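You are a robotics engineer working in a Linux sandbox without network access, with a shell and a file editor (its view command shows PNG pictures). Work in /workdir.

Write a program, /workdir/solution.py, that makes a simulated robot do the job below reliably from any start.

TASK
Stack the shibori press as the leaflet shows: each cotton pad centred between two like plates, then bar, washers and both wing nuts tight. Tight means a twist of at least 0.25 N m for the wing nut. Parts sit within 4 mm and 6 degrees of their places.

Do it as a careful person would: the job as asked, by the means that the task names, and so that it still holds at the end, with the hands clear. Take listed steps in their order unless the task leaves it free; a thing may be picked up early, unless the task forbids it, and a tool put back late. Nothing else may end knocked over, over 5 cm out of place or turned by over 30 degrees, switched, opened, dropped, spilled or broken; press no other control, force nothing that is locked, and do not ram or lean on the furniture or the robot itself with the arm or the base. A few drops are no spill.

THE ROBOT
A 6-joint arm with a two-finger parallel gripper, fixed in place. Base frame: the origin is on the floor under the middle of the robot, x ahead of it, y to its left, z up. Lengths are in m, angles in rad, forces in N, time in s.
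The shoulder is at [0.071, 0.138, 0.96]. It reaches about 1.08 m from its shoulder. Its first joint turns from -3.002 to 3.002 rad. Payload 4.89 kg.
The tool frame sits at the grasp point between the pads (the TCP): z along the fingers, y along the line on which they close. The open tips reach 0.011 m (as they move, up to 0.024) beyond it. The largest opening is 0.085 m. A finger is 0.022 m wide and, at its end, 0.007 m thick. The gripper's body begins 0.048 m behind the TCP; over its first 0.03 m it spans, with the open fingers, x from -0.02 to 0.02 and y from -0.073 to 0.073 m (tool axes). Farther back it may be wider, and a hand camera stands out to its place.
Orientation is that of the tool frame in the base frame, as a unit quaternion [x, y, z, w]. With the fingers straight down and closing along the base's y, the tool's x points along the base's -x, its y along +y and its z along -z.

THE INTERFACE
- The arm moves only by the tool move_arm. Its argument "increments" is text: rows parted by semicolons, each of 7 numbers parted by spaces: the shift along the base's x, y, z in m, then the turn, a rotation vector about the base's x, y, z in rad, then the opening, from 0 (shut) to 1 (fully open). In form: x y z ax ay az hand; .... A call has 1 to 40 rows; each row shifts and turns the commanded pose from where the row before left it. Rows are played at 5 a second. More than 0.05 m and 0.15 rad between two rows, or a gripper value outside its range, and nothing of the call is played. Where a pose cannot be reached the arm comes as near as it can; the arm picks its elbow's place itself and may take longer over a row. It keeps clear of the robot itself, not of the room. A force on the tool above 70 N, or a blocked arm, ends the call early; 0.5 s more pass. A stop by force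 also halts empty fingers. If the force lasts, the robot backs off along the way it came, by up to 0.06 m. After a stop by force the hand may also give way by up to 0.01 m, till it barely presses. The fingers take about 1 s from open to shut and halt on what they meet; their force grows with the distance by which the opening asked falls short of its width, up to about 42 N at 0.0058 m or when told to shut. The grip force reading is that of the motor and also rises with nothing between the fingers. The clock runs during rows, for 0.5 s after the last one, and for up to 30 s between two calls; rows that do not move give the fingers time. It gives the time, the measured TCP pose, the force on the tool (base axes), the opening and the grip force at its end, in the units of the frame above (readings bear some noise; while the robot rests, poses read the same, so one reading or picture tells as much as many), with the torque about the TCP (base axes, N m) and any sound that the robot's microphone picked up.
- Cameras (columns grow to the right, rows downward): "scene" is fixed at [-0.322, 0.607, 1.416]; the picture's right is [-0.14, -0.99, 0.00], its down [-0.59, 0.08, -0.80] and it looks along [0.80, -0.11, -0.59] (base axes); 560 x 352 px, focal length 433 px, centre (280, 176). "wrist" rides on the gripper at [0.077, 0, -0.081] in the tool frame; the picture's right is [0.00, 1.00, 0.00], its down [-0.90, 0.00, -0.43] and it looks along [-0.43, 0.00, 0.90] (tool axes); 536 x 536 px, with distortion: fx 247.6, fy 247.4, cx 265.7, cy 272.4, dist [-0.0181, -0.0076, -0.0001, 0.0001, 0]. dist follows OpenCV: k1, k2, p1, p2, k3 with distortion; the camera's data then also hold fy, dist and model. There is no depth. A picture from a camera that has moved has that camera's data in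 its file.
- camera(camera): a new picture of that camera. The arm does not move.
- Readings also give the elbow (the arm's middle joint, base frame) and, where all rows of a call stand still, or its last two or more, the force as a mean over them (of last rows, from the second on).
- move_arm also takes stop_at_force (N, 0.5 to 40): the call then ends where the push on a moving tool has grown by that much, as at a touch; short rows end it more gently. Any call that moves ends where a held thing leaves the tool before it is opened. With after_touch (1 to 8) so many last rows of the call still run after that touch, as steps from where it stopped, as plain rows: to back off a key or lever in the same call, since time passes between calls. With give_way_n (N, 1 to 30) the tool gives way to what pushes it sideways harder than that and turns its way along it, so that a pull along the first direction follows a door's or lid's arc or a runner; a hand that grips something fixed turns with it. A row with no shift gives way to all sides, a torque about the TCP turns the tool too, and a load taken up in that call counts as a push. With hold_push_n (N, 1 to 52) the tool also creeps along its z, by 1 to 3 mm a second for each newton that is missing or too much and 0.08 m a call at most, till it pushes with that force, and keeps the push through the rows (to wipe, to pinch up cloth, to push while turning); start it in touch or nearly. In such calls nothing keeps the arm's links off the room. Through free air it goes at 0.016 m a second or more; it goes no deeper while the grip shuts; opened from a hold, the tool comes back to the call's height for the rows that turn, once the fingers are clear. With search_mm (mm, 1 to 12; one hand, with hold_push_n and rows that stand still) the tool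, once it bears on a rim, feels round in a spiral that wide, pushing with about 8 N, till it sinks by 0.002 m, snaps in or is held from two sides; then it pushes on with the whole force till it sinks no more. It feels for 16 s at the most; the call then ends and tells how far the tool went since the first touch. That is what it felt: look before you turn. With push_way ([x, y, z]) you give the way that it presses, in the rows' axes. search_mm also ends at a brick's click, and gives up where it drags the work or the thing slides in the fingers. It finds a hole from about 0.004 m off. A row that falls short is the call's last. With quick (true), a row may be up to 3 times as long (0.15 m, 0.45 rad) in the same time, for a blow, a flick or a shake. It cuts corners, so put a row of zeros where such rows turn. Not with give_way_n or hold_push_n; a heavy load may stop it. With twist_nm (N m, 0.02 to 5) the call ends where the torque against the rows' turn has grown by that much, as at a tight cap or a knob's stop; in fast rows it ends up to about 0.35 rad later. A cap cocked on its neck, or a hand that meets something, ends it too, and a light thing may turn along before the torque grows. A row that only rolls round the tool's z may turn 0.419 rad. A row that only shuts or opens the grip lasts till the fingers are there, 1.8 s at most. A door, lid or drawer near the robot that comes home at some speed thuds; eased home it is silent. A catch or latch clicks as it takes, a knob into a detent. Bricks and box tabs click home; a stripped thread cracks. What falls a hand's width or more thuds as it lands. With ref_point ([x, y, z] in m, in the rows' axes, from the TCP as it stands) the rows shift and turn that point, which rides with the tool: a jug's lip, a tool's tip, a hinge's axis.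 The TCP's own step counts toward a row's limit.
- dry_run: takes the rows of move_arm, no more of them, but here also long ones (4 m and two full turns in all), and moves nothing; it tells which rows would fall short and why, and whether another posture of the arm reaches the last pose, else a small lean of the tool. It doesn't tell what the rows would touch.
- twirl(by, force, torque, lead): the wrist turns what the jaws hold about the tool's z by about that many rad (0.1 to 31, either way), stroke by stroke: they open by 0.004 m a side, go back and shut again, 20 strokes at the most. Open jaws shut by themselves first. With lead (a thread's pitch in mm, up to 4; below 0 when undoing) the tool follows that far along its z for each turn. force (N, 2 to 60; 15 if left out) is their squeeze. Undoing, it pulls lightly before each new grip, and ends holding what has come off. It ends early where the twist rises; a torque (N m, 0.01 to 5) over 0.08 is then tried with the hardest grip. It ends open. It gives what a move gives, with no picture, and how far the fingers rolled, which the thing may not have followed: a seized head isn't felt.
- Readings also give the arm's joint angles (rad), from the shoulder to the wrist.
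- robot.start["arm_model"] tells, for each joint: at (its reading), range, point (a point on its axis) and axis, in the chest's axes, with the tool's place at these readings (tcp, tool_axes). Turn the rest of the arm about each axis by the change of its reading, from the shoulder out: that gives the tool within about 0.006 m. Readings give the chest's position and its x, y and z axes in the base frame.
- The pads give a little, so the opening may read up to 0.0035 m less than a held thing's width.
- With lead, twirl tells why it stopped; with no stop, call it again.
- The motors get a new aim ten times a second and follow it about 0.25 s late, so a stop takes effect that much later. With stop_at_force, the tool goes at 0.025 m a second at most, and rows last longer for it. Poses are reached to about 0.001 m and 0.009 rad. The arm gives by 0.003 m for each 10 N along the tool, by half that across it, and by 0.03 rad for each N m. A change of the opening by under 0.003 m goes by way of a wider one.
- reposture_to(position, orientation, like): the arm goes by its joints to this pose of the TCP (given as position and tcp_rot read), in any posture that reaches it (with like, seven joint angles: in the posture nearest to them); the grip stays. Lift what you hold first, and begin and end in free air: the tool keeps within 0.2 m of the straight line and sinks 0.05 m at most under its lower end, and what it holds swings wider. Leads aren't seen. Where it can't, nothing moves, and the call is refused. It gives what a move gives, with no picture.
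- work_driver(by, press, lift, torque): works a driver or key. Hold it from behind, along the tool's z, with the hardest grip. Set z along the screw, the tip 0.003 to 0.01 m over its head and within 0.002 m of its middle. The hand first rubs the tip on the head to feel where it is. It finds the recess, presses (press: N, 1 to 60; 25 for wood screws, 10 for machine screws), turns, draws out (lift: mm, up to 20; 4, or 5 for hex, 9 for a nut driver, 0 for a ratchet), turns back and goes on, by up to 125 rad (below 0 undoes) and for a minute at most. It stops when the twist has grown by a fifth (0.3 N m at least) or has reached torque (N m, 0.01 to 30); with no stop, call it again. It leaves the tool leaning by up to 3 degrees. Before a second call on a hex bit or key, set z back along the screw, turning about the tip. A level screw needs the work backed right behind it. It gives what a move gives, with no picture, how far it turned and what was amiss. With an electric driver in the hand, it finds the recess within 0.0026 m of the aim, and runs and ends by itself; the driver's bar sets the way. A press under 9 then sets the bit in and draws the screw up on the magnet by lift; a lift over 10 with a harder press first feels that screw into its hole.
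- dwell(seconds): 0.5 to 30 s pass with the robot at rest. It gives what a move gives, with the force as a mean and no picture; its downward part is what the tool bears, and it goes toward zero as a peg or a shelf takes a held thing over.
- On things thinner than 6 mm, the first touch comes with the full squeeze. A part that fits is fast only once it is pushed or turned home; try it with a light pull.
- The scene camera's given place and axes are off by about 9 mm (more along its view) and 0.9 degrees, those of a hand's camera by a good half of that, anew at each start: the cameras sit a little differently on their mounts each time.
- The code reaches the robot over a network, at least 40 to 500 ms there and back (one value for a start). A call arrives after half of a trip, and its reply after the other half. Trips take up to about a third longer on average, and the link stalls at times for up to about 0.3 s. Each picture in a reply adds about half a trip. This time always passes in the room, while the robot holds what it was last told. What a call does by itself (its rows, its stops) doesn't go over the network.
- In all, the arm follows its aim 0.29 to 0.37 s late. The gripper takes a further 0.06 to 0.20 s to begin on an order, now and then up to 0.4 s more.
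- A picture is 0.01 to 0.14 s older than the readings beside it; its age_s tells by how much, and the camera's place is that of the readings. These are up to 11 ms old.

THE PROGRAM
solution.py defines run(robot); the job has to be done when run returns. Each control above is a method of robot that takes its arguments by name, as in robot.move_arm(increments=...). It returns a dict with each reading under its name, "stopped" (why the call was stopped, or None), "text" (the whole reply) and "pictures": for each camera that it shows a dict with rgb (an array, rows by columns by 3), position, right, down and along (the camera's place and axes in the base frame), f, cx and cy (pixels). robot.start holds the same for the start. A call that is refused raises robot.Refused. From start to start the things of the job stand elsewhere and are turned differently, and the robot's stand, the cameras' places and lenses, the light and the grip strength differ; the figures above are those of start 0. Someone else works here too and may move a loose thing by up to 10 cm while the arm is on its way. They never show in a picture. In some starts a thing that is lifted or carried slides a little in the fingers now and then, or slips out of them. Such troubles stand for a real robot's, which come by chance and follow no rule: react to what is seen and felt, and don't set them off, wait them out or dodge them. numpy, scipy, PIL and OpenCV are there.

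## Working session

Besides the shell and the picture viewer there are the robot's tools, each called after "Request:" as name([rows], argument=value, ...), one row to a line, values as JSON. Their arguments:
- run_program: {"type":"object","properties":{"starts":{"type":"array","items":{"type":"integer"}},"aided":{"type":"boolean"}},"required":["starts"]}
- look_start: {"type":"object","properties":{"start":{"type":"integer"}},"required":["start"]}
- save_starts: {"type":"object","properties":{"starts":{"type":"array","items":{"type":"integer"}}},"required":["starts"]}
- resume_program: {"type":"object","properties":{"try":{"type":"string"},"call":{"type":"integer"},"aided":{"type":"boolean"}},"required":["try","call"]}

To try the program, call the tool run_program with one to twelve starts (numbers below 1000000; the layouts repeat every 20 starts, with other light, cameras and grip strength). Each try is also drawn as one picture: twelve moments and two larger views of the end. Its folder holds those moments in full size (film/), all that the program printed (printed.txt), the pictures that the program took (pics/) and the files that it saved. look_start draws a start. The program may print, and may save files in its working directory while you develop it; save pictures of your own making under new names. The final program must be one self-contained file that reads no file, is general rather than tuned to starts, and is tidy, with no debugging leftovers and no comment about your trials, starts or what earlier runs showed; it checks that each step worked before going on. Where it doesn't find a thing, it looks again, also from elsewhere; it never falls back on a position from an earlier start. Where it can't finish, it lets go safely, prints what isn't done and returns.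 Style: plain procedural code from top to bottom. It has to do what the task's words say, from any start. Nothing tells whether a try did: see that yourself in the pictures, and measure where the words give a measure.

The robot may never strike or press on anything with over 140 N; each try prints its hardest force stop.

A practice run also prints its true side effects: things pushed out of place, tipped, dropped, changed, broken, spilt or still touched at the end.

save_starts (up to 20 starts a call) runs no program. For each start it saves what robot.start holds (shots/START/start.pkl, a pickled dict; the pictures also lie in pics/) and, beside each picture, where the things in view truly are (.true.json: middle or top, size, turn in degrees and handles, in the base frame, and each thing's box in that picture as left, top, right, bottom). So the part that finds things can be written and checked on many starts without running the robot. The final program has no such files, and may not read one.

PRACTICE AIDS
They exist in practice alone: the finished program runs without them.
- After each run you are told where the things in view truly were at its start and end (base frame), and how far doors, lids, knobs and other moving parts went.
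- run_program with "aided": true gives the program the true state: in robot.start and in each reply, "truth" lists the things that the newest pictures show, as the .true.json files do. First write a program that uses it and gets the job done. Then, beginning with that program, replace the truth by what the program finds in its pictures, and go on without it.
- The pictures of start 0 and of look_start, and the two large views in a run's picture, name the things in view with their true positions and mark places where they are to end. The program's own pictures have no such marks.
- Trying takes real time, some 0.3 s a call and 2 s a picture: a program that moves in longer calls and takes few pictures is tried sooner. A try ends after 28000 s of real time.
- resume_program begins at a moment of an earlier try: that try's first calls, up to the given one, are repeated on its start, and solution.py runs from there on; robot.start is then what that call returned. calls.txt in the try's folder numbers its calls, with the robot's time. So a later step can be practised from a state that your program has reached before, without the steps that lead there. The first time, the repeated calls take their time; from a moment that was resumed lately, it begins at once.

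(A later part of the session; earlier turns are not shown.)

View /workdir/dev/a.png

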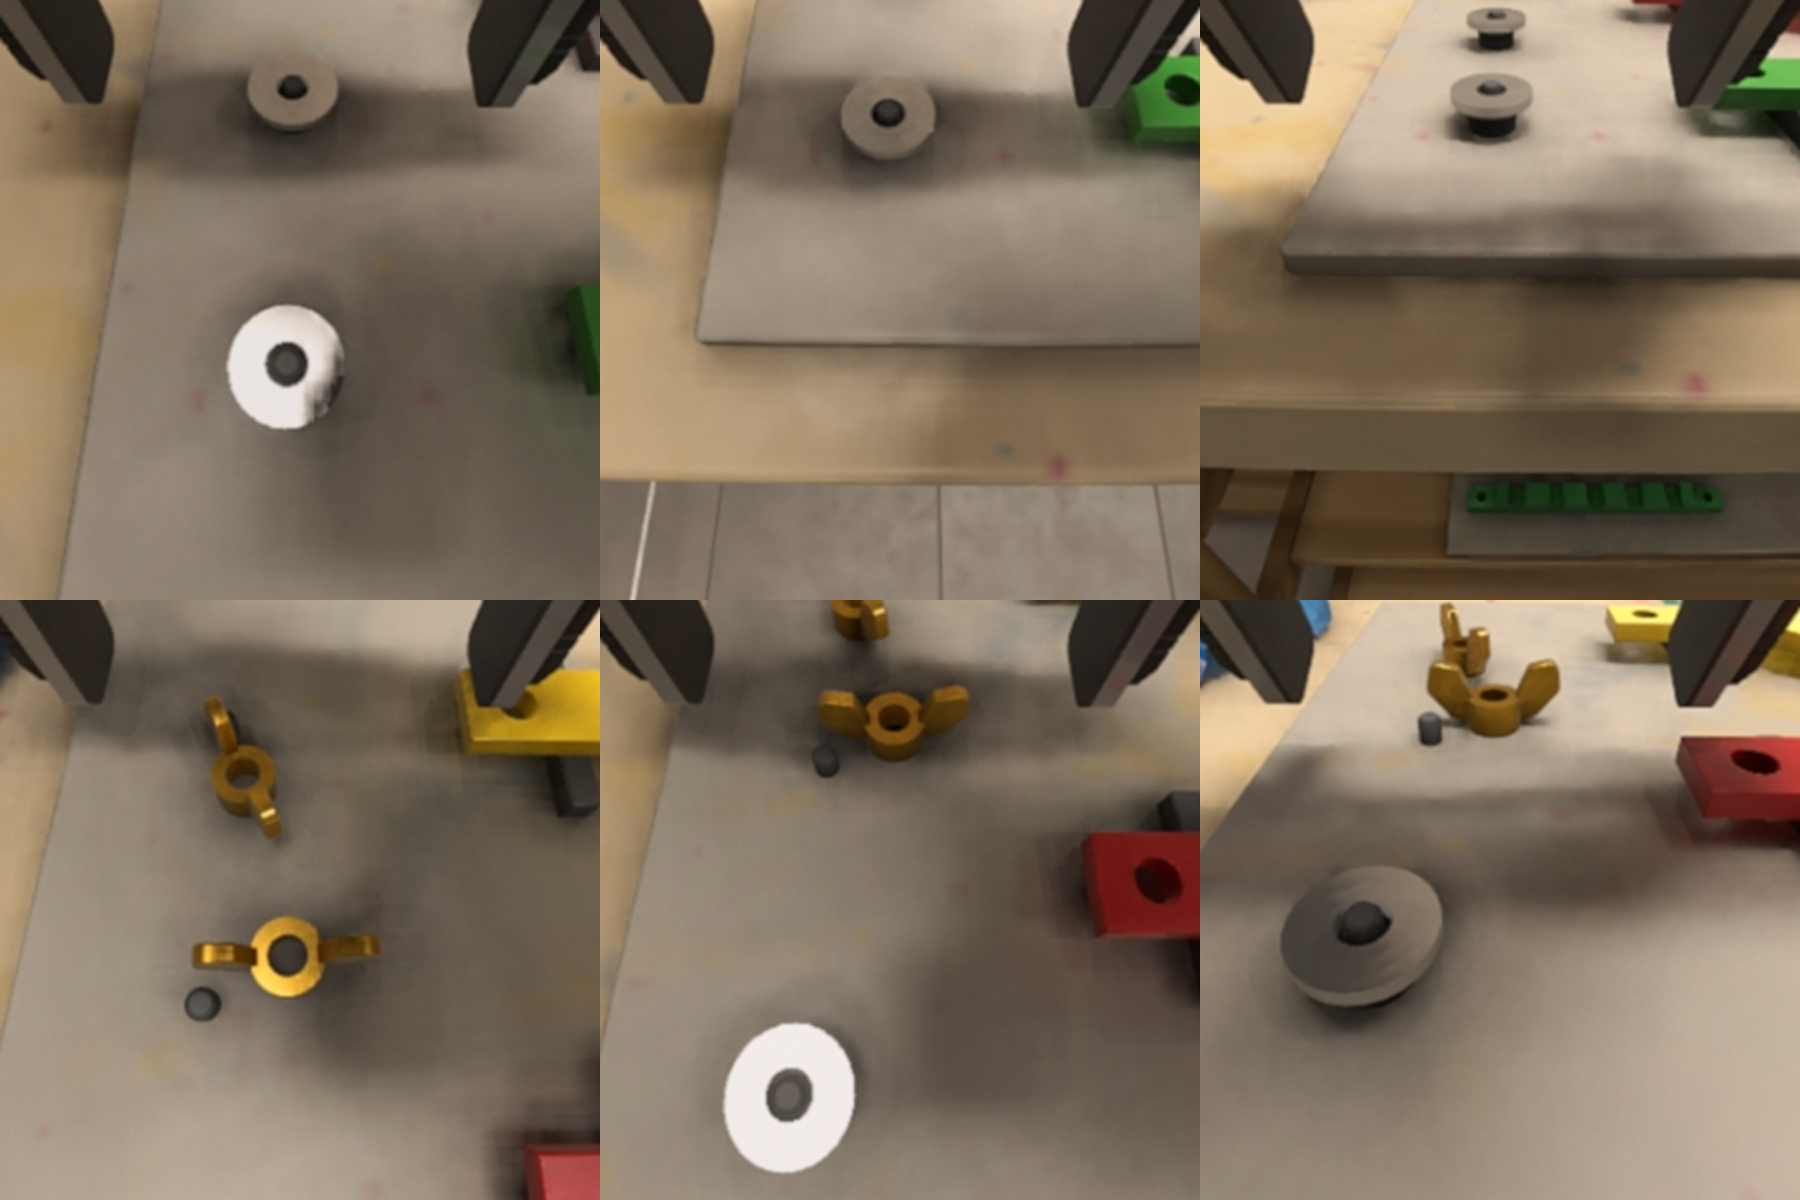

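```bash
cd /workdir; cat > dev/lib0.py <<'E'
import numpy as np, cv2, pickle
from scipy.spatial.transform import Rotation as Rot
np.set_printoptions(suppress=True,linewidth=200)
DOWN=np.array([[-1.,0,0],[0,1,0],[0,0,-1]])
def rz(a): return Rot.from_rotvec([0,0,a]).as_matrix()
def pose(yaw,pitch=0.0):
    return rz(yaw)@Rot.from_rotvec([0,-pitch,0]).as_matrix()@DOWN
class St: pass
S=St()
def init(robot):
    S.r=robot; S.last=robot.start
    S.p=np.array(robot.start['position'],float); S.R=Rot.from_quat(robot.start['tcp_rot']).as_matrix(); S.g=1.0
def go(p=None,R=None,g=None,step=0.04,astep=0.14,hold=0,quiet=False,**kw):
    p=S.p if p is None else np.array(p,float); R=S.R if R is None else R; g=S.g if g is None else g
    d=p-S.p; w=Rot.from_matrix(R@S.R.T).as_rotvec()
    n=max(1,int(np.ceil(max(np.linalg.norm(d)/step,np.linalg.norm(w)/astep))))
    rows=[list(d/n)+list(w/n)+[g] for _ in range(n)]+[[0]*6+[g]]*hold
    for i in range(0,len(rows),40):
        r=S.r.move_arm(increments='; '.join(' '.join('%.6f'%v for v in row) for row in rows[i:i+40]),**kw)
        if r['stopped']: break
    S.p,S.R,S.g=p,R,g; S.last=r
    m=np.array(r['position']); Rm=Rot.from_quat(r['tcp_rot']).as_matrix()
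    if not quiet: print('go',np.round(p,4),'err',np.round((m-p)*1e3,1),np.round(Rot.from_matrix(Rm@R.T).as_rotvec()*1e3),r['stopped'],r['contact_force'],r['finger_gap'],r['clock'])
    if r['stopped'] or np.linalg.norm(m-p)>0.008:
        S.p=m; S.R=Rm
        if not quiet: print(r['text'])
    return r
E
cat dev/lib0.py > solution.py; cat >> solution.py <<'E'
def run(robot):
    init(robot)
    T={}
    for t in robot.start['truth']: T.setdefault(t['name'],[]).append(t)
    b=np.array(T['press base'][0]['centre'])
    u=np.array([1,1,0])/2**.5; v=np.array([1,-1,0])/2**.5
    y=np.pi/4
    out=[]
    def snap(tag,cam='wrist'):
        robot.dwell(seconds=0.5)
        r=robot.camera(camera=cam); out.append((tag,r['pictures'][cam],S.last['position'],S.last['tcp_rot']))
    sc=robot.start['pictures']['scene']
    c=sc['position']+0.42*sc['along']
    print(c)
    go([S.p[0],S.p[1],1.1])
    # positioning tests
    go(b*[1,1,0]+[0,0,1.0],pose(y))
    p0=S.p.copy()
    for k in range(3): go(hold=2)
    for k in range(8): go(S.p+[0.0005,0,0])
    for k in range(8): go(S.p+[-0.0005,0,0])
    for k in range(8): go(S.p+[0,0,-0.005])
    for k in range(3):
        go(p0+[0.05,0,0]); go(p0); 
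    for k in range(3):
        go(p0+[0,0.05,0]); go(p0); 
    for k in range(6):
        e=p0-np.array(S.last['position']); go(S.p+e); print('   true err',np.round((np.array(S.last['position'])-p0)*1e3,1))
    go(np.array([b[0],b[1],0.93])+0.07*u,pose(y)); snap('base')
    go(np.array([b[0],b[1],0.92])+0.07*v,pose(y)); snap('base')
    go(np.array([b[0],b[1],0.93])+0.07*v-0.03*u,pose(y,0.7)); snap('base')
    go(np.array([b[0],b[1],0.88])+0.07*v+0.02*u,pose(y,0.8)); snap('base')
    go(np.array([b[0],b[1],0.88])-0.05*u,pose(y,0.8)); snap('base')
    go(np.array([b[0],b[1],0.83])-0.05*u,pose(y,0.8)); snap('base')
    go(np.array([b[0],b[1],1.0])-0.03*u,pose(y,0.0))
    for n,k in [('red diamond plate',0),('green square plate',0),('yellow round plate',0),('clamp bar',0),('pleated cotton pad',0)]:
        c=np.array(T[n][k]['centre'])
        go([c[0],c[1],0.94],pose(y))
        go(np.array([c[0],c[1],0.80])+0.05*u,pose(y)); snap(n)
        go([c[0],c[1],0.94],pose(y))
    go([0.3,0.45,1.1],pose(y))
    c=sc['position']+0.5*sc['along']
    print(c)
    for yy in (0,0.8,1.57,2.3):
        go(c,pose(yy)); snap('hand','scene')
    pickle.dump(out,open('closeups.pkl','wb'))
E
```

```text
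(no output)
```

Request:
run_program(starts=[3], aided=true)

```text
start 3: the program ran to its end; ended at 127 s after 104 calls; force stops 0; side effects: none; picture: runs/005_start3/film.png
truly, at the start (base frame, m): press base middle [0.55, 0.571, 0.824], turned -45.0 degrees; red diamond plate middle [0.359, 0.691, 0.762], turned -45.0 degrees; pleated cotton pad middle [0.696, 0.197, 0.756], turned -135.0 degrees; red diamond plate middle [0.596, 0.306, 0.762], turned -45.0 degrees; yellow round plate middle [0.433, 0.765, 0.762], turned -45.0 degrees; pleated cotton pad middle [0.78, 0.28, 0.756], turned -135.0 degrees; yellow round plate middle [0.744, 0.454, 0.762], turned -45.0 degrees; green square plate middle [0.285, 0.617, 0.762], turned -45.0 degrees; pleated cotton pad middle [0.863, 0.364, 0.756], turned -135.0 degrees; green square plate middle [0.67, 0.38, 0.762], turned -45.0 degrees; clamp bar middle [0.447, 0.468, 0.756], turned -45.0 degrees; steel washer middle [0.179, 0.716, 0.759], turned 135.0 degrees; steel washer middle [0.228, 0.765, 0.759], turned 135.0 degrees; wing nut middle [0.301, 0.812, 0.759], turned -42.0 degrees; wing nut middle [0.322, 0.851, 0.759], turned 72.0 degrees
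truly, at the end (base frame, m): press base middle [0.55, 0.571, 0.824], turned -45.0 degrees; red diamond plate middle [0.359, 0.691, 0.762], turned -45.0 degrees; pleated cotton pad middle [0.696, 0.197, 0.756], turned -135.0 degrees; red diamond plate middle [0.596, 0.306, 0.762], turned -45.0 degrees; yellow round plate middle [0.433, 0.765, 0.762], turned -45.0 degrees; pleated cotton pad middle [0.78, 0.28, 0.756], turned -135.0 degrees; green square plate middle [0.285, 0.617, 0.762], turned -45.0 degrees; green square plate middle [0.67, 0.38, 0.762], turned -45.0 degrees; clamp bar middle [0.447, 0.468, 0.756], turned -45.0 degrees; steel washer middle [0.179, 0.716, 0.759], turned 135.0 degrees; steel washer middle [0.228, 0.765, 0.759], turned 135.0 degrees; wing nut middle [0.301, 0.812, 0.759], turned -42.0 degrees; wing nut middle [0.322, 0.851, 0.759], turned 72.0 degrees
.93  ] err [-0.1  0.5  1.5] [-1.  2.  0.] None [-0.3, 0.4, -0.3] 0.0853 55.1
go [0.5995 0.5215 0.92  ] err [ 0.2 -1.6  0.4] [ 3. -1.  0.] None [0.1, -0.1, 0.6] 0.0853 58.2
go [0.5783 0.5003 0.93  ] err [-0.4 -0.5  1.7] [ 4.  1. -2.] None [-0.6, 1.1, 0.0] 0.0853 61.6
go [0.6136 0.5356 0.88  ] err [-0.   0.2 -0.7] [-6.  1.  2.] None [-0.4, -1.0, 0.6] 0.0853 64.5
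go [0.5146 0.5356 0.88  ] err [0.1 0.7 1. ] [ 0. -0. -1.] None [-0.2, 0.4, 0.1] 0.0853 67.5
go [0.5146 0.5356 0.83  ] err [1.2 0.9 1.8] [1. 2. 2.] None [-0.3, -0.3, 0.5] 0.0853 70.3
go [0.5288 0.5498 1.    ] err [0.8 0.7 0.1] [ 4. -0.  0.] None [0.1, 0.1, -0.9] 0.0853 73.9
go [0.359 0.691 0.94 ] err [-0.9  0.1  1. ] [-3. -3. -1.] None [-0.1, -0.3, 0.0] 0.0853 75.9
go [0.3944 0.7264 0.8   ] err [-0.7  2.2  1.3] [0. 0. 0.] None [0.3, -0.2, 0.0] 0.0853 77.5
go [0.359 0.691 0.94 ] err [ 0.5 -0.2 -0.3] [ 1. -2.  0.] None [0.2, 0.3, -0.2] 0.0853 80.8
go [0.285 0.617 0.94 ] err [ 1.2 -0.2  0.7] [ 3. -3.  0.] None [0.0, -0.8, -0.4] 0.0853 82.2
go [0.3204 0.6524 0.8   ] err [1.1 0.3 2. ] [-1.  2.  0.] None [-1.0, 0.3, 0.0] 0.0853 83.8
go [0.285 0.617 0.94 ] err [1.3 0.4 0.8] [ 1. -2.  0.] None [0.9, -0.5, 0.2] 0.0853 87.1
go [0.433 0.765 0.94 ] err [ 1.9  0.5 -0.9] [-1.  2.  0.] None [-0.1, 0.3, 0.5] 0.0853 89.1
go [0.4684 0.8004 0.8   ] err [-1.4  0.6  2.4] [0. 0. 0.] None [-0.2, 0.5, 0.1] 0.0853 90.7
go [0.433 0.765 0.94 ] err [0.1 0.9 1.7] [ 1. -2.  0.] None [0.1, -0.1, 0.0] 0.0853 93.9
go [0.447 0.468 0.94 ] err [ 2.1 -1.9  0.3] [ 4. -0.  0.] None [0.2, -0.3, 0.4] 0.0853 96.3
go [0.4824 0.5034 0.8   ] err [ 3.7 -0.2  1.2] [-1.  2.  0.] None [0.6, -0.1, -0.1] 0.0853 97.9
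go [0.447 0.468 0.94 ] err [ 0.  -0.9 -1.1] [ 3. -3.  0.] None [0.1, -0.8, -0.8] 0.0853 101.1
go [0.696 0.197 0.94 ] err [ 0.7  0.4 -1.1] [2. 1. 0.] None [0.0, -0.8, 0.6] 0.0853 103.9
go [0.7314 0.2324 0.8   ] err [2.1 0.7 0.7] [0. 0. 0.] None [0.1, 0.6, 0.9] 0.0853 105.5
go [0.696 0.197 0.94 ] err [0.9 2.1 0.7] [ 1. -2.  0.] None [0.7, 0.7, -1.0] 0.0853 108.9
go [0.3  0.45 1.1 ] err [ 1.   1.5 -1.2] [ 1. -2.  0.] None [-0.6, -0.1, 0.3] 0.0853 112.4
[0.1936 0.6169 1.2468]
go [0.1936 0.6169 1.2468] err [0.9 0.6 1.7] [-2.  2.  2.] None [-0.1, -0.1, -0.1] 0.0853 114.7
go [0.1936 0.6169 1.2468] err [0.4 0.6 0.8] [0. 0. 3.] None [0.3, -0.8, 0.6] 0.0853 118.3
go [0.1936 0.6169 1.2468] err [0.4 0.6 0.7] [ 0.  0. -2.] None [0.1, -0.9, 0.5] 0.0853 121.8
go [0.1936 0.6169 1.2468] err [ 0.3  0.8 -0.3] [-2.  1.  3.] None [0.1, 0.5, -0.6] 0.0853 125.4
```

```bash
cd /workdir; head -58 runs/005_start3/printed.txt; python3 -c "
import cv2,numpy as np,pickle
o=pickle.load(open('runs/005_start3/closeups.pkl','rb'))
ims=[x[1]['rgb'][::-1,::-1,::-1] for x in o[:6]]
ims=[cv2.resize(i[100:500,68:468],None,fx=1.5,fy=1.5,interpolation=cv2.INTER_CUBIC) for i in ims]
cv2.imwrite('dev/a.png',np.vstack([np.hstack(ims[:3]),np.hstack(ims[3:])]))
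ims=[x[1]['rgb'][:,:,::-1] for x in o[-4:]]
cv2.imwrite('dev/b.png',np.vstack([np.hstack(ims[:2]),np.hstack(ims[2:])]))
"
```

```text
[0.149904 0.62706  1.31304 ]
go [0.1238 0.5167 1.1   ] err [-1.4 -1.3  0.3] [2. 0. 0.] None [-0.3, 0.2, 0.9] 0.0853 1.0
go [0.55  0.571 1.   ] err [-0.5 -0.7  1.9] [ 3. -1.  0.] None [-0.4, -0.1, -0.6] 0.0853 4.2
go [0.55  0.571 1.   ] err [-0.9 -0.6  1.7] [ 1. -2.  0.] None [0.4, 0.6, 0.3] 0.0853 5.6
go [0.55  0.571 1.   ] err [-0.9 -0.6  1.6] [ 1. -2.  0.] None [-0.3, 0.1, -0.4] 0.0853 7.0
go [0.55  0.571 1.   ] err [-0.9 -0.6  1.6] [ 1. -2.  0.] None [0.7, -0.4, -0.1] 0.0853 8.4
go [0.5505 0.571  1.    ] err [-1.4 -0.6  1.6] [ 1. -2.  0.] None [-0.5, -0.3, -0.5] 0.0853 9.4
go [0.551 0.571 1.   ] err [-0.4  0.1  1.7] [ 1. -2.  0.] None [0.5, 0.1, 0.2] 0.0853 10.4
go [0.5515 0.571  1.    ] err [-1.   0.2  0.8] [ 1. -2.  0.] None [-0.3, 0.1, -0.3] 0.0853 11.4
go [0.552 0.571 1.   ] err [-0.3  0.   0.6] [ 1. -2.  0.] None [-0.5, -0.4, -0.1] 0.0853 12.5
go [0.5525 0.571  1.    ] err [-0.9  0.   0.5] [ 1. -2.  0.] None [-0.8, -0.5, 0.0] 0.0853 13.6
go [0.553 0.571 1.   ] err [-0.6 -0.3  0.8] [ 1. -2.  0.] None [0.9, 0.4, -0.1] 0.0853 14.6
go [0.5535 0.571  1.    ] err [-1.2 -0.3  0.8] [ 1. -2.  0.] None [0.6, 0.2, 0.9] 0.0853 15.6
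go [0.554 0.571 1.   ] err [-0.6 -0.7  0.7] [ 1. -2.  0.] None [-0.3, 0.2, 0.6] 0.0853 16.6
go [0.5535 0.571  1.    ] err [-0.1 -0.7  0.7] [ 1. -2.  0.] None [-1.4, -0.5, 0.7] 0.0853 17.6
go [0.553 0.571 1.   ] err [ 0.4 -0.7  0.7] [ 1. -2.  0.] None [0.1, -0.1, -0.2] 0.0853 18.6
go [0.5525 0.571  1.    ] err [-0.1 -0.4 -0.4] [ 1. -2.  0.] None [0.1, -0.8, -0.1] 0.0853 19.6
go [0.552 0.571 1.   ] err [-0.3  0.  -0.3] [ 1. -2.  0.] None [-0.1, 0.2, 1.1] 0.0853 20.6
go [0.5515 0.571  1.    ] err [-1.1  0.  -0.2] [ 1. -2.  0.] None [-0.4, -1.4, 0.9] 0.0853 21.6
go [0.551 0.571 1.   ] err [-0.5  0.  -0.2] [ 1. -2.  0.] None [0.1, -0.7, -0.2] 0.0853 22.6
go [0.5505 0.571  1.    ] err [0.2 0.3 0.9] [ 1. -2.  0.] None [-0.3, -0.1, 0.2] 0.0853 23.6
go [0.55  0.571 1.   ] err [-0.3  0.1  0.7] [ 1. -2.  0.] None [-0.7, -0.3, -0.7] 0.0853 24.6
go [0.55  0.571 0.995] err [-0.4  0.2  0.7] [ 1. -2.  0.] None [0.4, 0.2, -0.1] 0.0853 25.6
go [0.55  0.571 0.99 ] err [-0.2  0.5  0.8] [ 1. -2.  0.] None [0.0, -0.4, 0.3] 0.0853 26.8
go [0.55  0.571 0.985] err [ 0.6 -0.1  1.6] [0. 0. 0.] None [0.4, 0.1, -0.4] 0.0853 27.9
go [0.55  0.571 0.98 ] err [ 0.3 -0.2  1. ] [ 1. -2.  0.] None [-0.6, 0.9, 0.5] 0.0853 28.9
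go [0.55  0.571 0.975] err [ 0.2 -0.1  0.5] [ 1. -2.  0.] None [0.3, -0.4, 0.3] 0.0853 29.9
go [0.55  0.571 0.97 ] err [ 0.4 -0.2  0.3] [0. 0. 0.] None [0.0, 0.4, 0.0] 0.0853 30.9
go [0.55  0.571 0.965] err [-0.6 -0.1  1.1] [ 1. -2.  0.] None [-0.4, -0.1, 0.1] 0.0853 31.9
go [0.55  0.571 0.96 ] err [ 0.3 -0.2  1.2] [ 1. -2.  0.] None [-0.1, -0.3, 0.2] 0.0853 32.9
go [0.6   0.571 1.   ] err [-0.5 -0.6  0.1] [2. 1. 0.] None [0.4, -0.6, -0.5] 0.0853 34.2
go [0.55  0.571 1.   ] err [-0.6 -1.3 -0.2] [ 1. -2.  0.] None [-0.4, -0.5, 0.1] 0.0853 35.4
go [0.6   0.571 1.   ] err [-0.9 -1.2 -0.4] [2. 1. 0.] None [-0.3, -0.3, 0.9] 0.0853 36.7
go [0.55  0.571 1.   ] err [-0.1 -1.6 -0.4] [ 1. -2.  0.] None [0.0, 0.5, 0.1] 0.0853 37.9
go [0.6   0.571 1.   ] err [-0.5  0.5  2. ] [2. 1. 0.] None [0.2, 0.5, -0.2] 0.0853 39.1
go [0.55  0.571 1.   ] err [-0.6 -0.3  0.3] [ 1. -2.  0.] None [-0.5, 0.4, -0.7] 0.0853 40.4
go [0.55  0.621 1.   ] err [-1.7  0.6  0. ] [-2. -1.  0.] None [0.1, 0.4, 0.2] 0.0853 41.6
go [0.55  0.571 1.   ] err [-0.4  0.9 -0.4] [ 3. -1.  0.] None [-0.3, -0.9, -0.9] 0.0853 42.8
go [0.55  0.621 1.   ] err [-0.3  1.7 -0.9] [-2. -1.  0.] None [0.1, 0.1, -0.4] 0.0853 44.0
go [0.55  0.571 1.   ] err [ 0.  -0.4 -1.4] [ 3. -1.  0.] None [0.2, 0.0, -0.5] 0.0853 45.2
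go [0.55  0.621 1.   ] err [-0.5  0.3  0. ] [-2. -1.  0.] None [-0.6, -0.1, -0.4] 0.0853 46.4
go [0.55  0.571 1.   ] err [ 0.6 -1.  -0.4] [ 3. -1.  0.] None [0.6, 0.4, 0.1] 0.0853 47.6
go [0.5494 0.572  1.0004] err [ 0.2 -0.4  0.8] [ 1. -2.  0.] None [-0.2, 0.7, -0.7] 0.0853 48.6
   true err [-0.4  0.6  1.2]
go [0.5498 0.5714 0.9992] err [-0.1 -0.8  0.6] [ 1. -2.  0.] None [0.9, -0.2, -0.2] 0.0853 49.7
   true err [-0.3 -0.4 -0.2]
go [0.5501 0.5718 0.9994] err [-0.4 -0.2  0.6] [ 1. -2.  0.] None [0.7, 0.0, 0.4] 0.0853 50.7
   true err [-0.3  0.6  0. ]
go [0.5504 0.5712 0.9994] err [-0.7  0.3  0.6] [ 1. -2.  0.] None [0.7, 0.0, 0.3] 0.0853 51.7
   true err [-0.3  0.5  0. ]
go [0.5507 0.5707 0.9994] err [-0.3 -0.4  0.4] [ 1. -2.  0.] None [0.5, -0.1, 0.2] 0.0853 52.7
   true err [ 0.4 -0.7 -0.2]
go [0.5503 0.5714 0.9996] err [0.6 0.  0.4] [ 1. -2.  0.] None [0.0, -0.8, -0.4] 0.0853 53.7
   true err [0.9 0.4 0. ]
go [0.5995 0.6205 0.93  ] err [-0.1  0.5  1.5] [-1.  2.  0.] None [-0.3, 0.4, -0.3] 0.0853 55.1
go [0.5995 0.5215 0.92  ] err [ 0.2 -1.6  0.4] [ 3. -1.  0.] None [0.1, -0.1, 0.6] 0.0853 58.2
go [0.5783 0.5003 0.93  ] err [-0.4 -0.5  1.7] [ 4.  1. -2.] None [-0.6, 1.1, 0.0] 0.0853 61.6
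go [0.6136 0.5356 0.88  ] err [-0.   0.2 -0.7] [-6.  1.  2.] None [-0.4, -1.0, 0.6] 0.0853 64.5
```

View /workdir/dev/a.png

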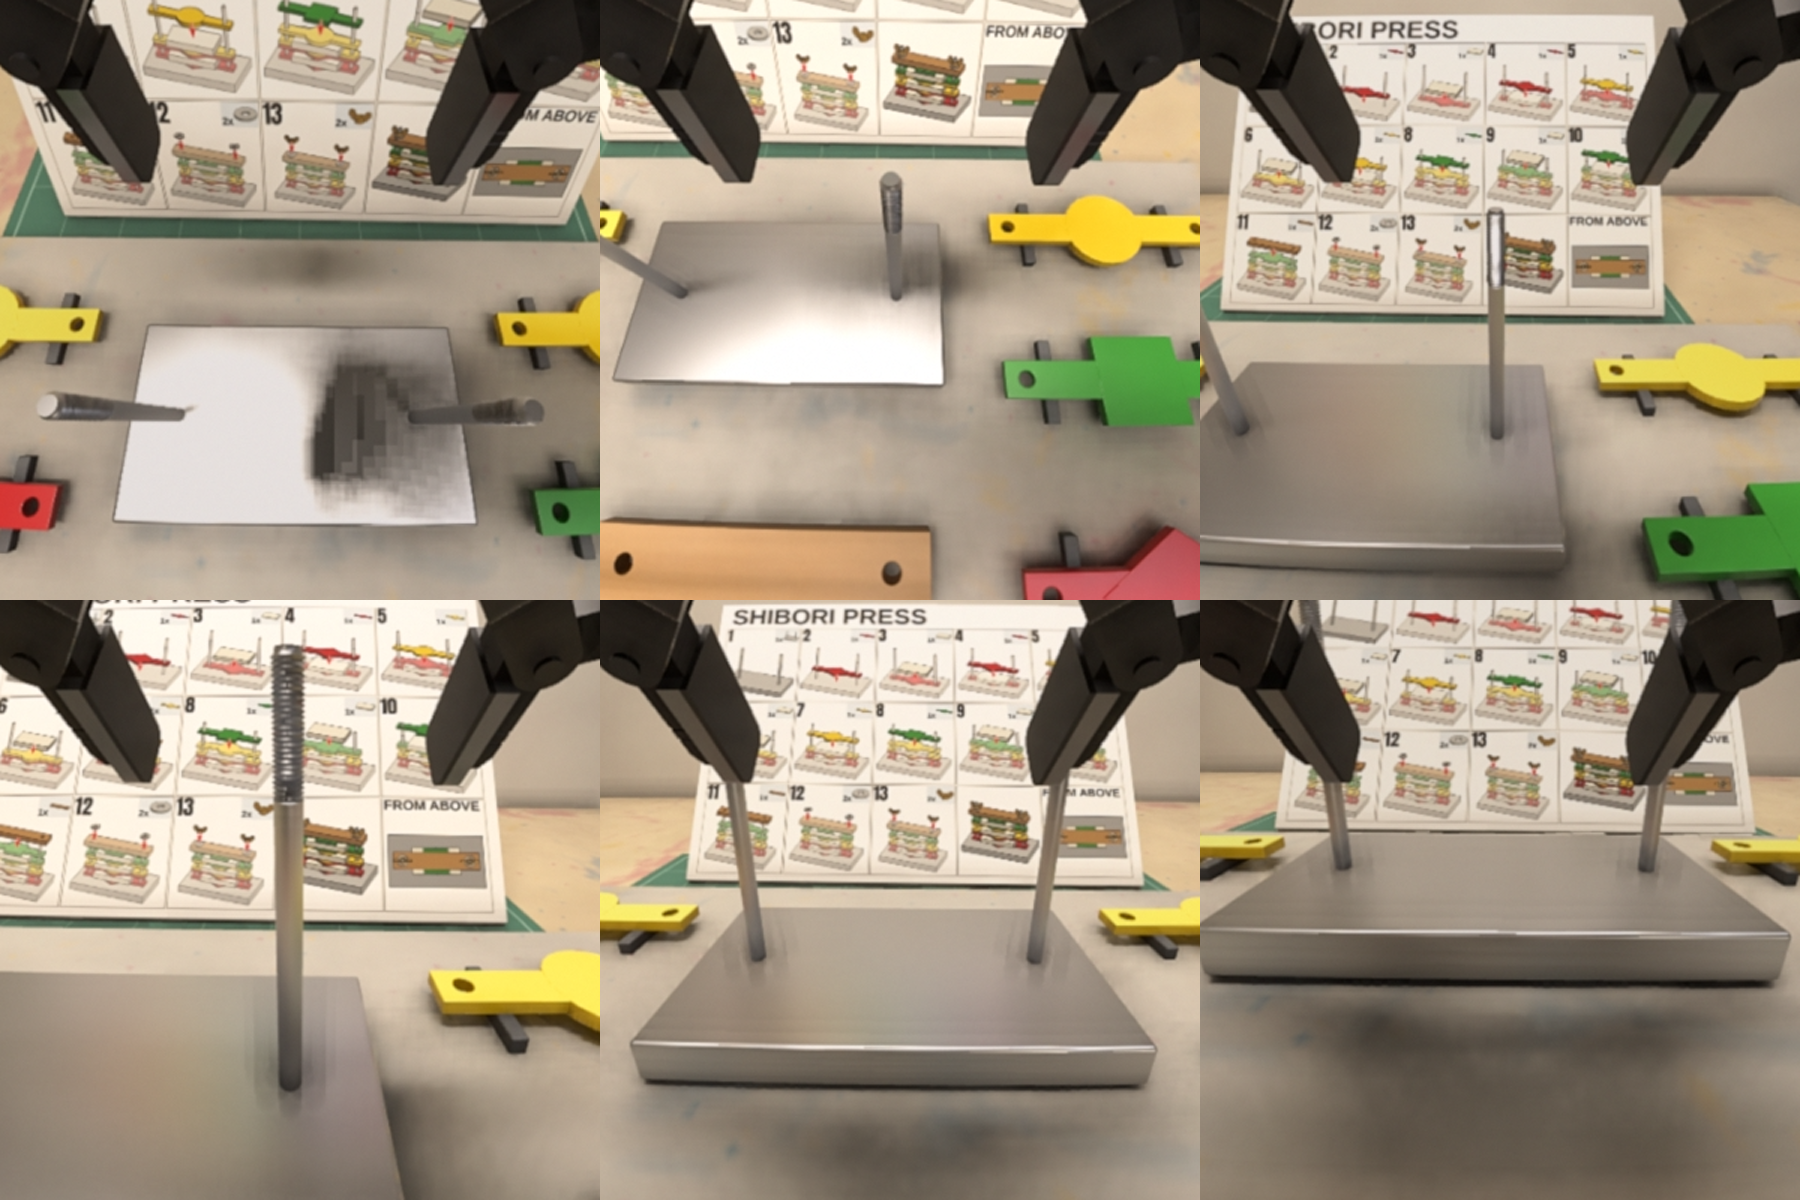

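View /workdir/dev/b.png

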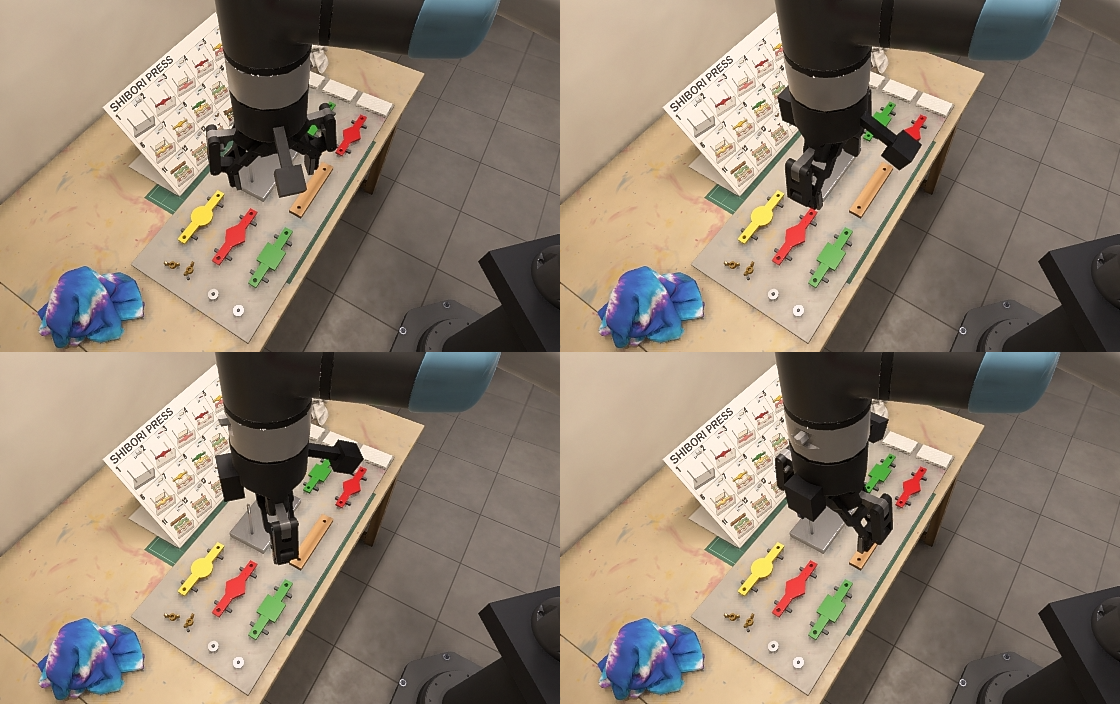

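```bash
cd /workdir; cat dev/lib0.py > solution.py; cat >> solution.py <<'E'
def run(robot):
    init(robot)
    T={}
    for t in robot.start['truth']: T.setdefault(t['name'],[]).append(t)
    b=np.array(T['press base'][0]['centre'])
    u=np.array([1,1,0])/2**.5; v=np.array([1,-1,0])/2**.5
    y=np.pi/4
    go([S.p[0],S.p[1],1.1])
    go(b*[1,1,0]+[0,0,1.0],pose(y),g=0.0,hold=4)
    rod=b*[1,1,0]+0.07*v
    R=pose(y)
    for X,Y in [(0.035,0),(0.045,0),(0.055,0),(0.065,0),(0.075,0),(0.085,0),(0.095,0),(0.105,0),(0.07,0.015),(0.07,0.02),(0.07,0.025),(0.05,0.015),(-0.035,0),(-0.045,0),(-0.055,0),(-0.065,0),(-0.075,0),(-0.05,0.02),(-0.05,0.03)]:
        p=rod-X*R[:,0]-Y*R[:,1]
        go(p+[0,0,0.94],R,quiet=True)
        go(p+[0,0,0.87],R,quiet=True)
        r=go(p+[0,0,0.783+0.012],step=0.003,stop_at_force=3,quiet=True)
        print(X,Y,'clear height',round(0.899-r['position'][2],4),r['stopped'],r['contact_force'],r['moment'])
        go([S.p[0],S.p[1],0.94],R,quiet=True)
    print(r['text'])
E
```

```text
(no output)
```

Request:
run_program(starts=[3], aided=true)

```text
start 3: the program ran to its end; ended at 185 s after 78 calls; force stops 0; side effects: none; picture: runs/006_start3/film.png
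truly, at the start (base frame, m): press base middle [0.55, 0.571, 0.824], turned -45.0 degrees; red diamond plate middle [0.359, 0.691, 0.762], turned -45.0 degrees; pleated cotton pad middle [0.696, 0.197, 0.756], turned -135.0 degrees; red diamond plate middle [0.596, 0.306, 0.762], turned -45.0 degrees; yellow round plate middle [0.433, 0.765, 0.762], turned -45.0 degrees; pleated cotton pad middle [0.78, 0.28, 0.756], turned -135.0 degrees; yellow round plate middle [0.744, 0.454, 0.762], turned -45.0 degrees; green square plate middle [0.285, 0.617, 0.762], turned -45.0 degrees; pleated cotton pad middle [0.863, 0.364, 0.756], turned -135.0 degrees; green square plate middle [0.67, 0.38, 0.762], turned -45.0 degrees; clamp bar middle [0.447, 0.468, 0.756], turned -45.0 degrees; steel washer middle [0.179, 0.716, 0.759], turned 135.0 degrees; steel washer middle [0.228, 0.765, 0.759], turned 135.0 degrees; wing nut middle [0.301, 0.812, 0.759], turned -42.0 degrees; wing nut middle [0.322, 0.851, 0.759], turned 72.0 degrees
truly, at the end (base frame, m): press base middle [0.55, 0.571, 0.824], turned -45.0 degrees; red diamond plate middle [0.359, 0.691, 0.762], turned -45.0 degrees; pleated cotton pad middle [0.696, 0.197, 0.756], turned -135.0 degrees; red diamond plate middle [0.596, 0.306, 0.762], turned -45.0 degrees; yellow round plate middle [0.433, 0.765, 0.762], turned -45.0 degrees; pleated cotton pad middle [0.78, 0.28, 0.756], turned -135.0 degrees; yellow round plate middle [0.744, 0.454, 0.762], turned -45.0 degrees; green square plate middle [0.285, 0.617, 0.762], turned -45.0 degrees; pleated cotton pad middle [0.863, 0.364, 0.756], turned -135.0 degrees; green square plate middle [0.67, 0.38, 0.762], turned -45.0 degrees; clamp bar middle [0.447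, 0.468, 0.756], turned -45.0 degrees; steel washer middle [0.179, 0.716, 0.759], turned 135.0 degrees; steel washer middle [0.228, 0.765, 0.759], turned 135.0 degrees; wing nut middle [0.301, 0.812, 0.759], turned -42.0 degrees; wing nut middle [0.322, 0.851, 0.759], turned 72.0 degrees; press board middle [0.52, 0.541, 0.751], turned -45.0 degrees
w 24: the force on the tool changed by as much as was asked; the commanded pose now lies on the row's line, as far along as the tool got [-0.5, 0.2, 0.3] [-0.01, 0.0, 0.03]
0.105 0 clear height 0.1038 None [0.2, -0.1, 0.3] [0.01, -0.02, 0.0]
0.07 0.015 clear height 0.0911 stopped in row 23: the force on the tool changed by as much as was asked; the commanded pose now lies on the row's line, as far along as the tool got [-0.2, -0.3, -0.9] [0.01, -0.01, -0.01]
0.07 0.02 clear height 0.1031 None [-0.4, -0.2, 0.0] [-0.01, 0.01, -0.01]
0.07 0.025 clear height 0.1036 None [-0.6, -0.2, 0.2] [-0.01, -0.01, -0.02]
0.05 0.015 clear height 0.1042 stopped in row 25: the force on the tool changed by as much as was asked; the commanded pose now lies on the row's line, as far along as the tool got [-0.1, 0.1, 0.2] [0.01, -0.01, -0.03]
-0.035 0 clear height 0.0833 stopped in row 21: the force on the tool changed by as much as was asked; the commanded pose now lies on the row's line, as far along as the tool got [-0.1, -0.2, 0.1] [0.07, -0.06, 0.0]
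-0.045 0 clear height 0.0833 stopped in row 21: the force on the tool changed by as much as was asked; the commanded pose now lies on the row's line, as far along as the tool got [-0.8, -0.2, 0.1] [0.02, -0.03, 0.03]
-0.055 0 clear height 0.0834 stopped in row 20: the force on the tool changed by as much as was asked; the commanded pose now lies on the row's line, as far along as the tool got [-0.7, -0.7, 1.0] [0.06, -0.04, 0.0]
-0.065 0 clear height 0.1045 None [0.8, -1.3, 0.1] [-0.01, -0.06, 0.01]
-0.075 0 clear height 0.1049 None [-0.2, 0.4, -0.1] [0.01, -0.03, -0.01]
-0.05 0.02 clear height 0.104 None [0.7, 0.1, 1.3] [-0.02, -0.02, 0.01]
-0.05 0.03 clear height 0.1041 stopped in row 25: the force on the tool changed by as much as was asked; the commanded pose now lies on the row's line, as far along as the tool got [-1.1, -0.3, 1.9] [0.0, 0.02, -0.03]
clock: 183.1
position: [0.585, 0.4645, 0.7949]
tcp_rot: [-0.383, 0.924, -0.002, -0.002]
contact_force: [-1.1, -0.3, 1.9]
moment: [0.0, 0.02, -0.03]
finger_gap: 0.0
grip_force: 24.3
joint angles: [0.532, 0.721, 0.0, 1.513, 2.231, 1.573, -0.255]
elbow: [0.3, 0.1498, 1.279]
joints allow a turn about the tool's z of: [3.316, -2.793]
chest position: [0.0001, -0.0, 0.9601]
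chest axes: [[1.0, 0.0, 0.0], [0.0, 1.0, 0.0], [0.0, 0.0, 1.0]]
stopped in row 25: the force on the tool changed by as much as was asked; the commanded pose now lies on the row's line, as far along as the tool got
```

```bash
cd /workdir; cut -c1-60 runs/006_start3/printed.txt | head -24
```

```text
go [0.1238 0.5167 1.1   ] err [-1.4 -1.3  0.3] [2. 0. 0.] No
go [0.55  0.571 1.   ] err [-1.  -0.4  1.6] [-3. -3.  0.] No
0.035 0 clear height 0.1032 None [-0.1, -0.5, 0.3] [0.0, 0.0
0.045 0 clear height 0.1039 None [0.7, -1.2, -0.1] [0.01, 0.
0.055 0 clear height 0.1037 None [0.1, 0.0, 0.3] [-0.01, -0.
0.065 0 clear height 0.0918 stopped in row 23: the force on 
0.075 0 clear height 0.0872 stopped in row 22: the force on 
0.085 0 clear height 0.0832 stopped in row 20: the force on 
0.095 0 clear height 0.0936 stopped in row 24: the force on 
0.105 0 clear height 0.1038 None [0.2, -0.1, 0.3] [0.01, -0.
0.07 0.015 clear height 0.0911 stopped in row 23: the force 
0.07 0.02 clear height 0.1031 None [-0.4, -0.2, 0.0] [-0.01,
0.07 0.025 clear height 0.1036 None [-0.6, -0.2, 0.2] [-0.01
0.05 0.015 clear height 0.1042 stopped in row 25: the force 
-0.035 0 clear height 0.0833 stopped in row 21: the force on
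-0.045 0 clear height 0.0833 stopped in row 21: the force on
-0.055 0 clear height 0.0834 stopped in row 20: the force on
-0.065 0 clear height 0.1045 None [0.8, -1.3, 0.1] [-0.01, -
-0.075 0 clear height 0.1049 None [-0.2, 0.4, -0.1] [0.01, -
-0.05 0.02 clear height 0.104 None [0.7, 0.1, 1.3] [-0.02, -
-0.05 0.03 clear height 0.1041 stopped in row 25: the force 
clock: 183.1
position: [0.585, 0.4645, 0.7949]
tcp_rot: [-0.383, 0.924, -0.002, -0.002]
```

```bash
cd /workdir; cat > dev/vis0.py <<'E'
import numpy as np, cv2
def project(pic,P):
    P=np.asarray(P,float); d=P-pic['position']
    z=d@pic['along']; x=d@pic['right']/z; y=d@pic['down']/z
    if 'dist' in pic:
        k1,k2,p1,p2,k3=pic['dist']; r2=x*x+y*y; g=1+r2*(k1+r2*(k2+r2*k3))
        x,y=x*g+2*p1*x*y+p2*(r2+2*x*x), y*g+p1*(r2+2*y*y)+2*p2*x*y
    return np.stack([pic['f']*x+pic['cx'],pic.get('fy',pic['f'])*y+pic['cy']],-1)
def rect(pic,c,yaw,hw,hh,res):
    ex=np.array([np.cos(yaw),np.sin(yaw),0]); ey=np.array([-np.sin(yaw),np.cos(yaw),0])
    X,Y=np.meshgrid(np.arange(-hw,hw+1e-9,res),np.arange(hh,-hh-1e-9,-res))
    uv=project(pic,np.array(c)+X[...,None]*ex+Y[...,None]*ey).astype(np.float32)
    return cv2.remap(pic['rgb'],uv[...,0],uv[...,1],cv2.INTER_CUBIC)
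E
python3 -c "
import sys; sys.path.insert(0,'dev')
from vis0 import *
import pickle
o=pickle.load(open('runs/005_start3/closeups.pkl','rb'))
C=[([0.359,0.691,0.766],-45),([0.285,0.617,0.766],-45),([0.433,0.765,0.766],-45),([0.447,0.468,0.763],-45),([0.696,0.197,0.763],-135)]
ims=[]
for x,(c,y) in zip(o[6:11],C):
    im=rect(x[1],c,np.radians(y),0.1,0.04,0.0002)[...,::-1].copy()
    for k in range(0,1001,50): im[::4,k]=0
    for k in range(0,401,50): im[k,::4]=0
    ims.append(im)
ims.append(ims[0]*0)
cv2.imwrite('dev/a.png',np.vstack([np.hstack(ims[i:i+2]) for i in (0,2,4)]))
"
```

```text
(no output)
```

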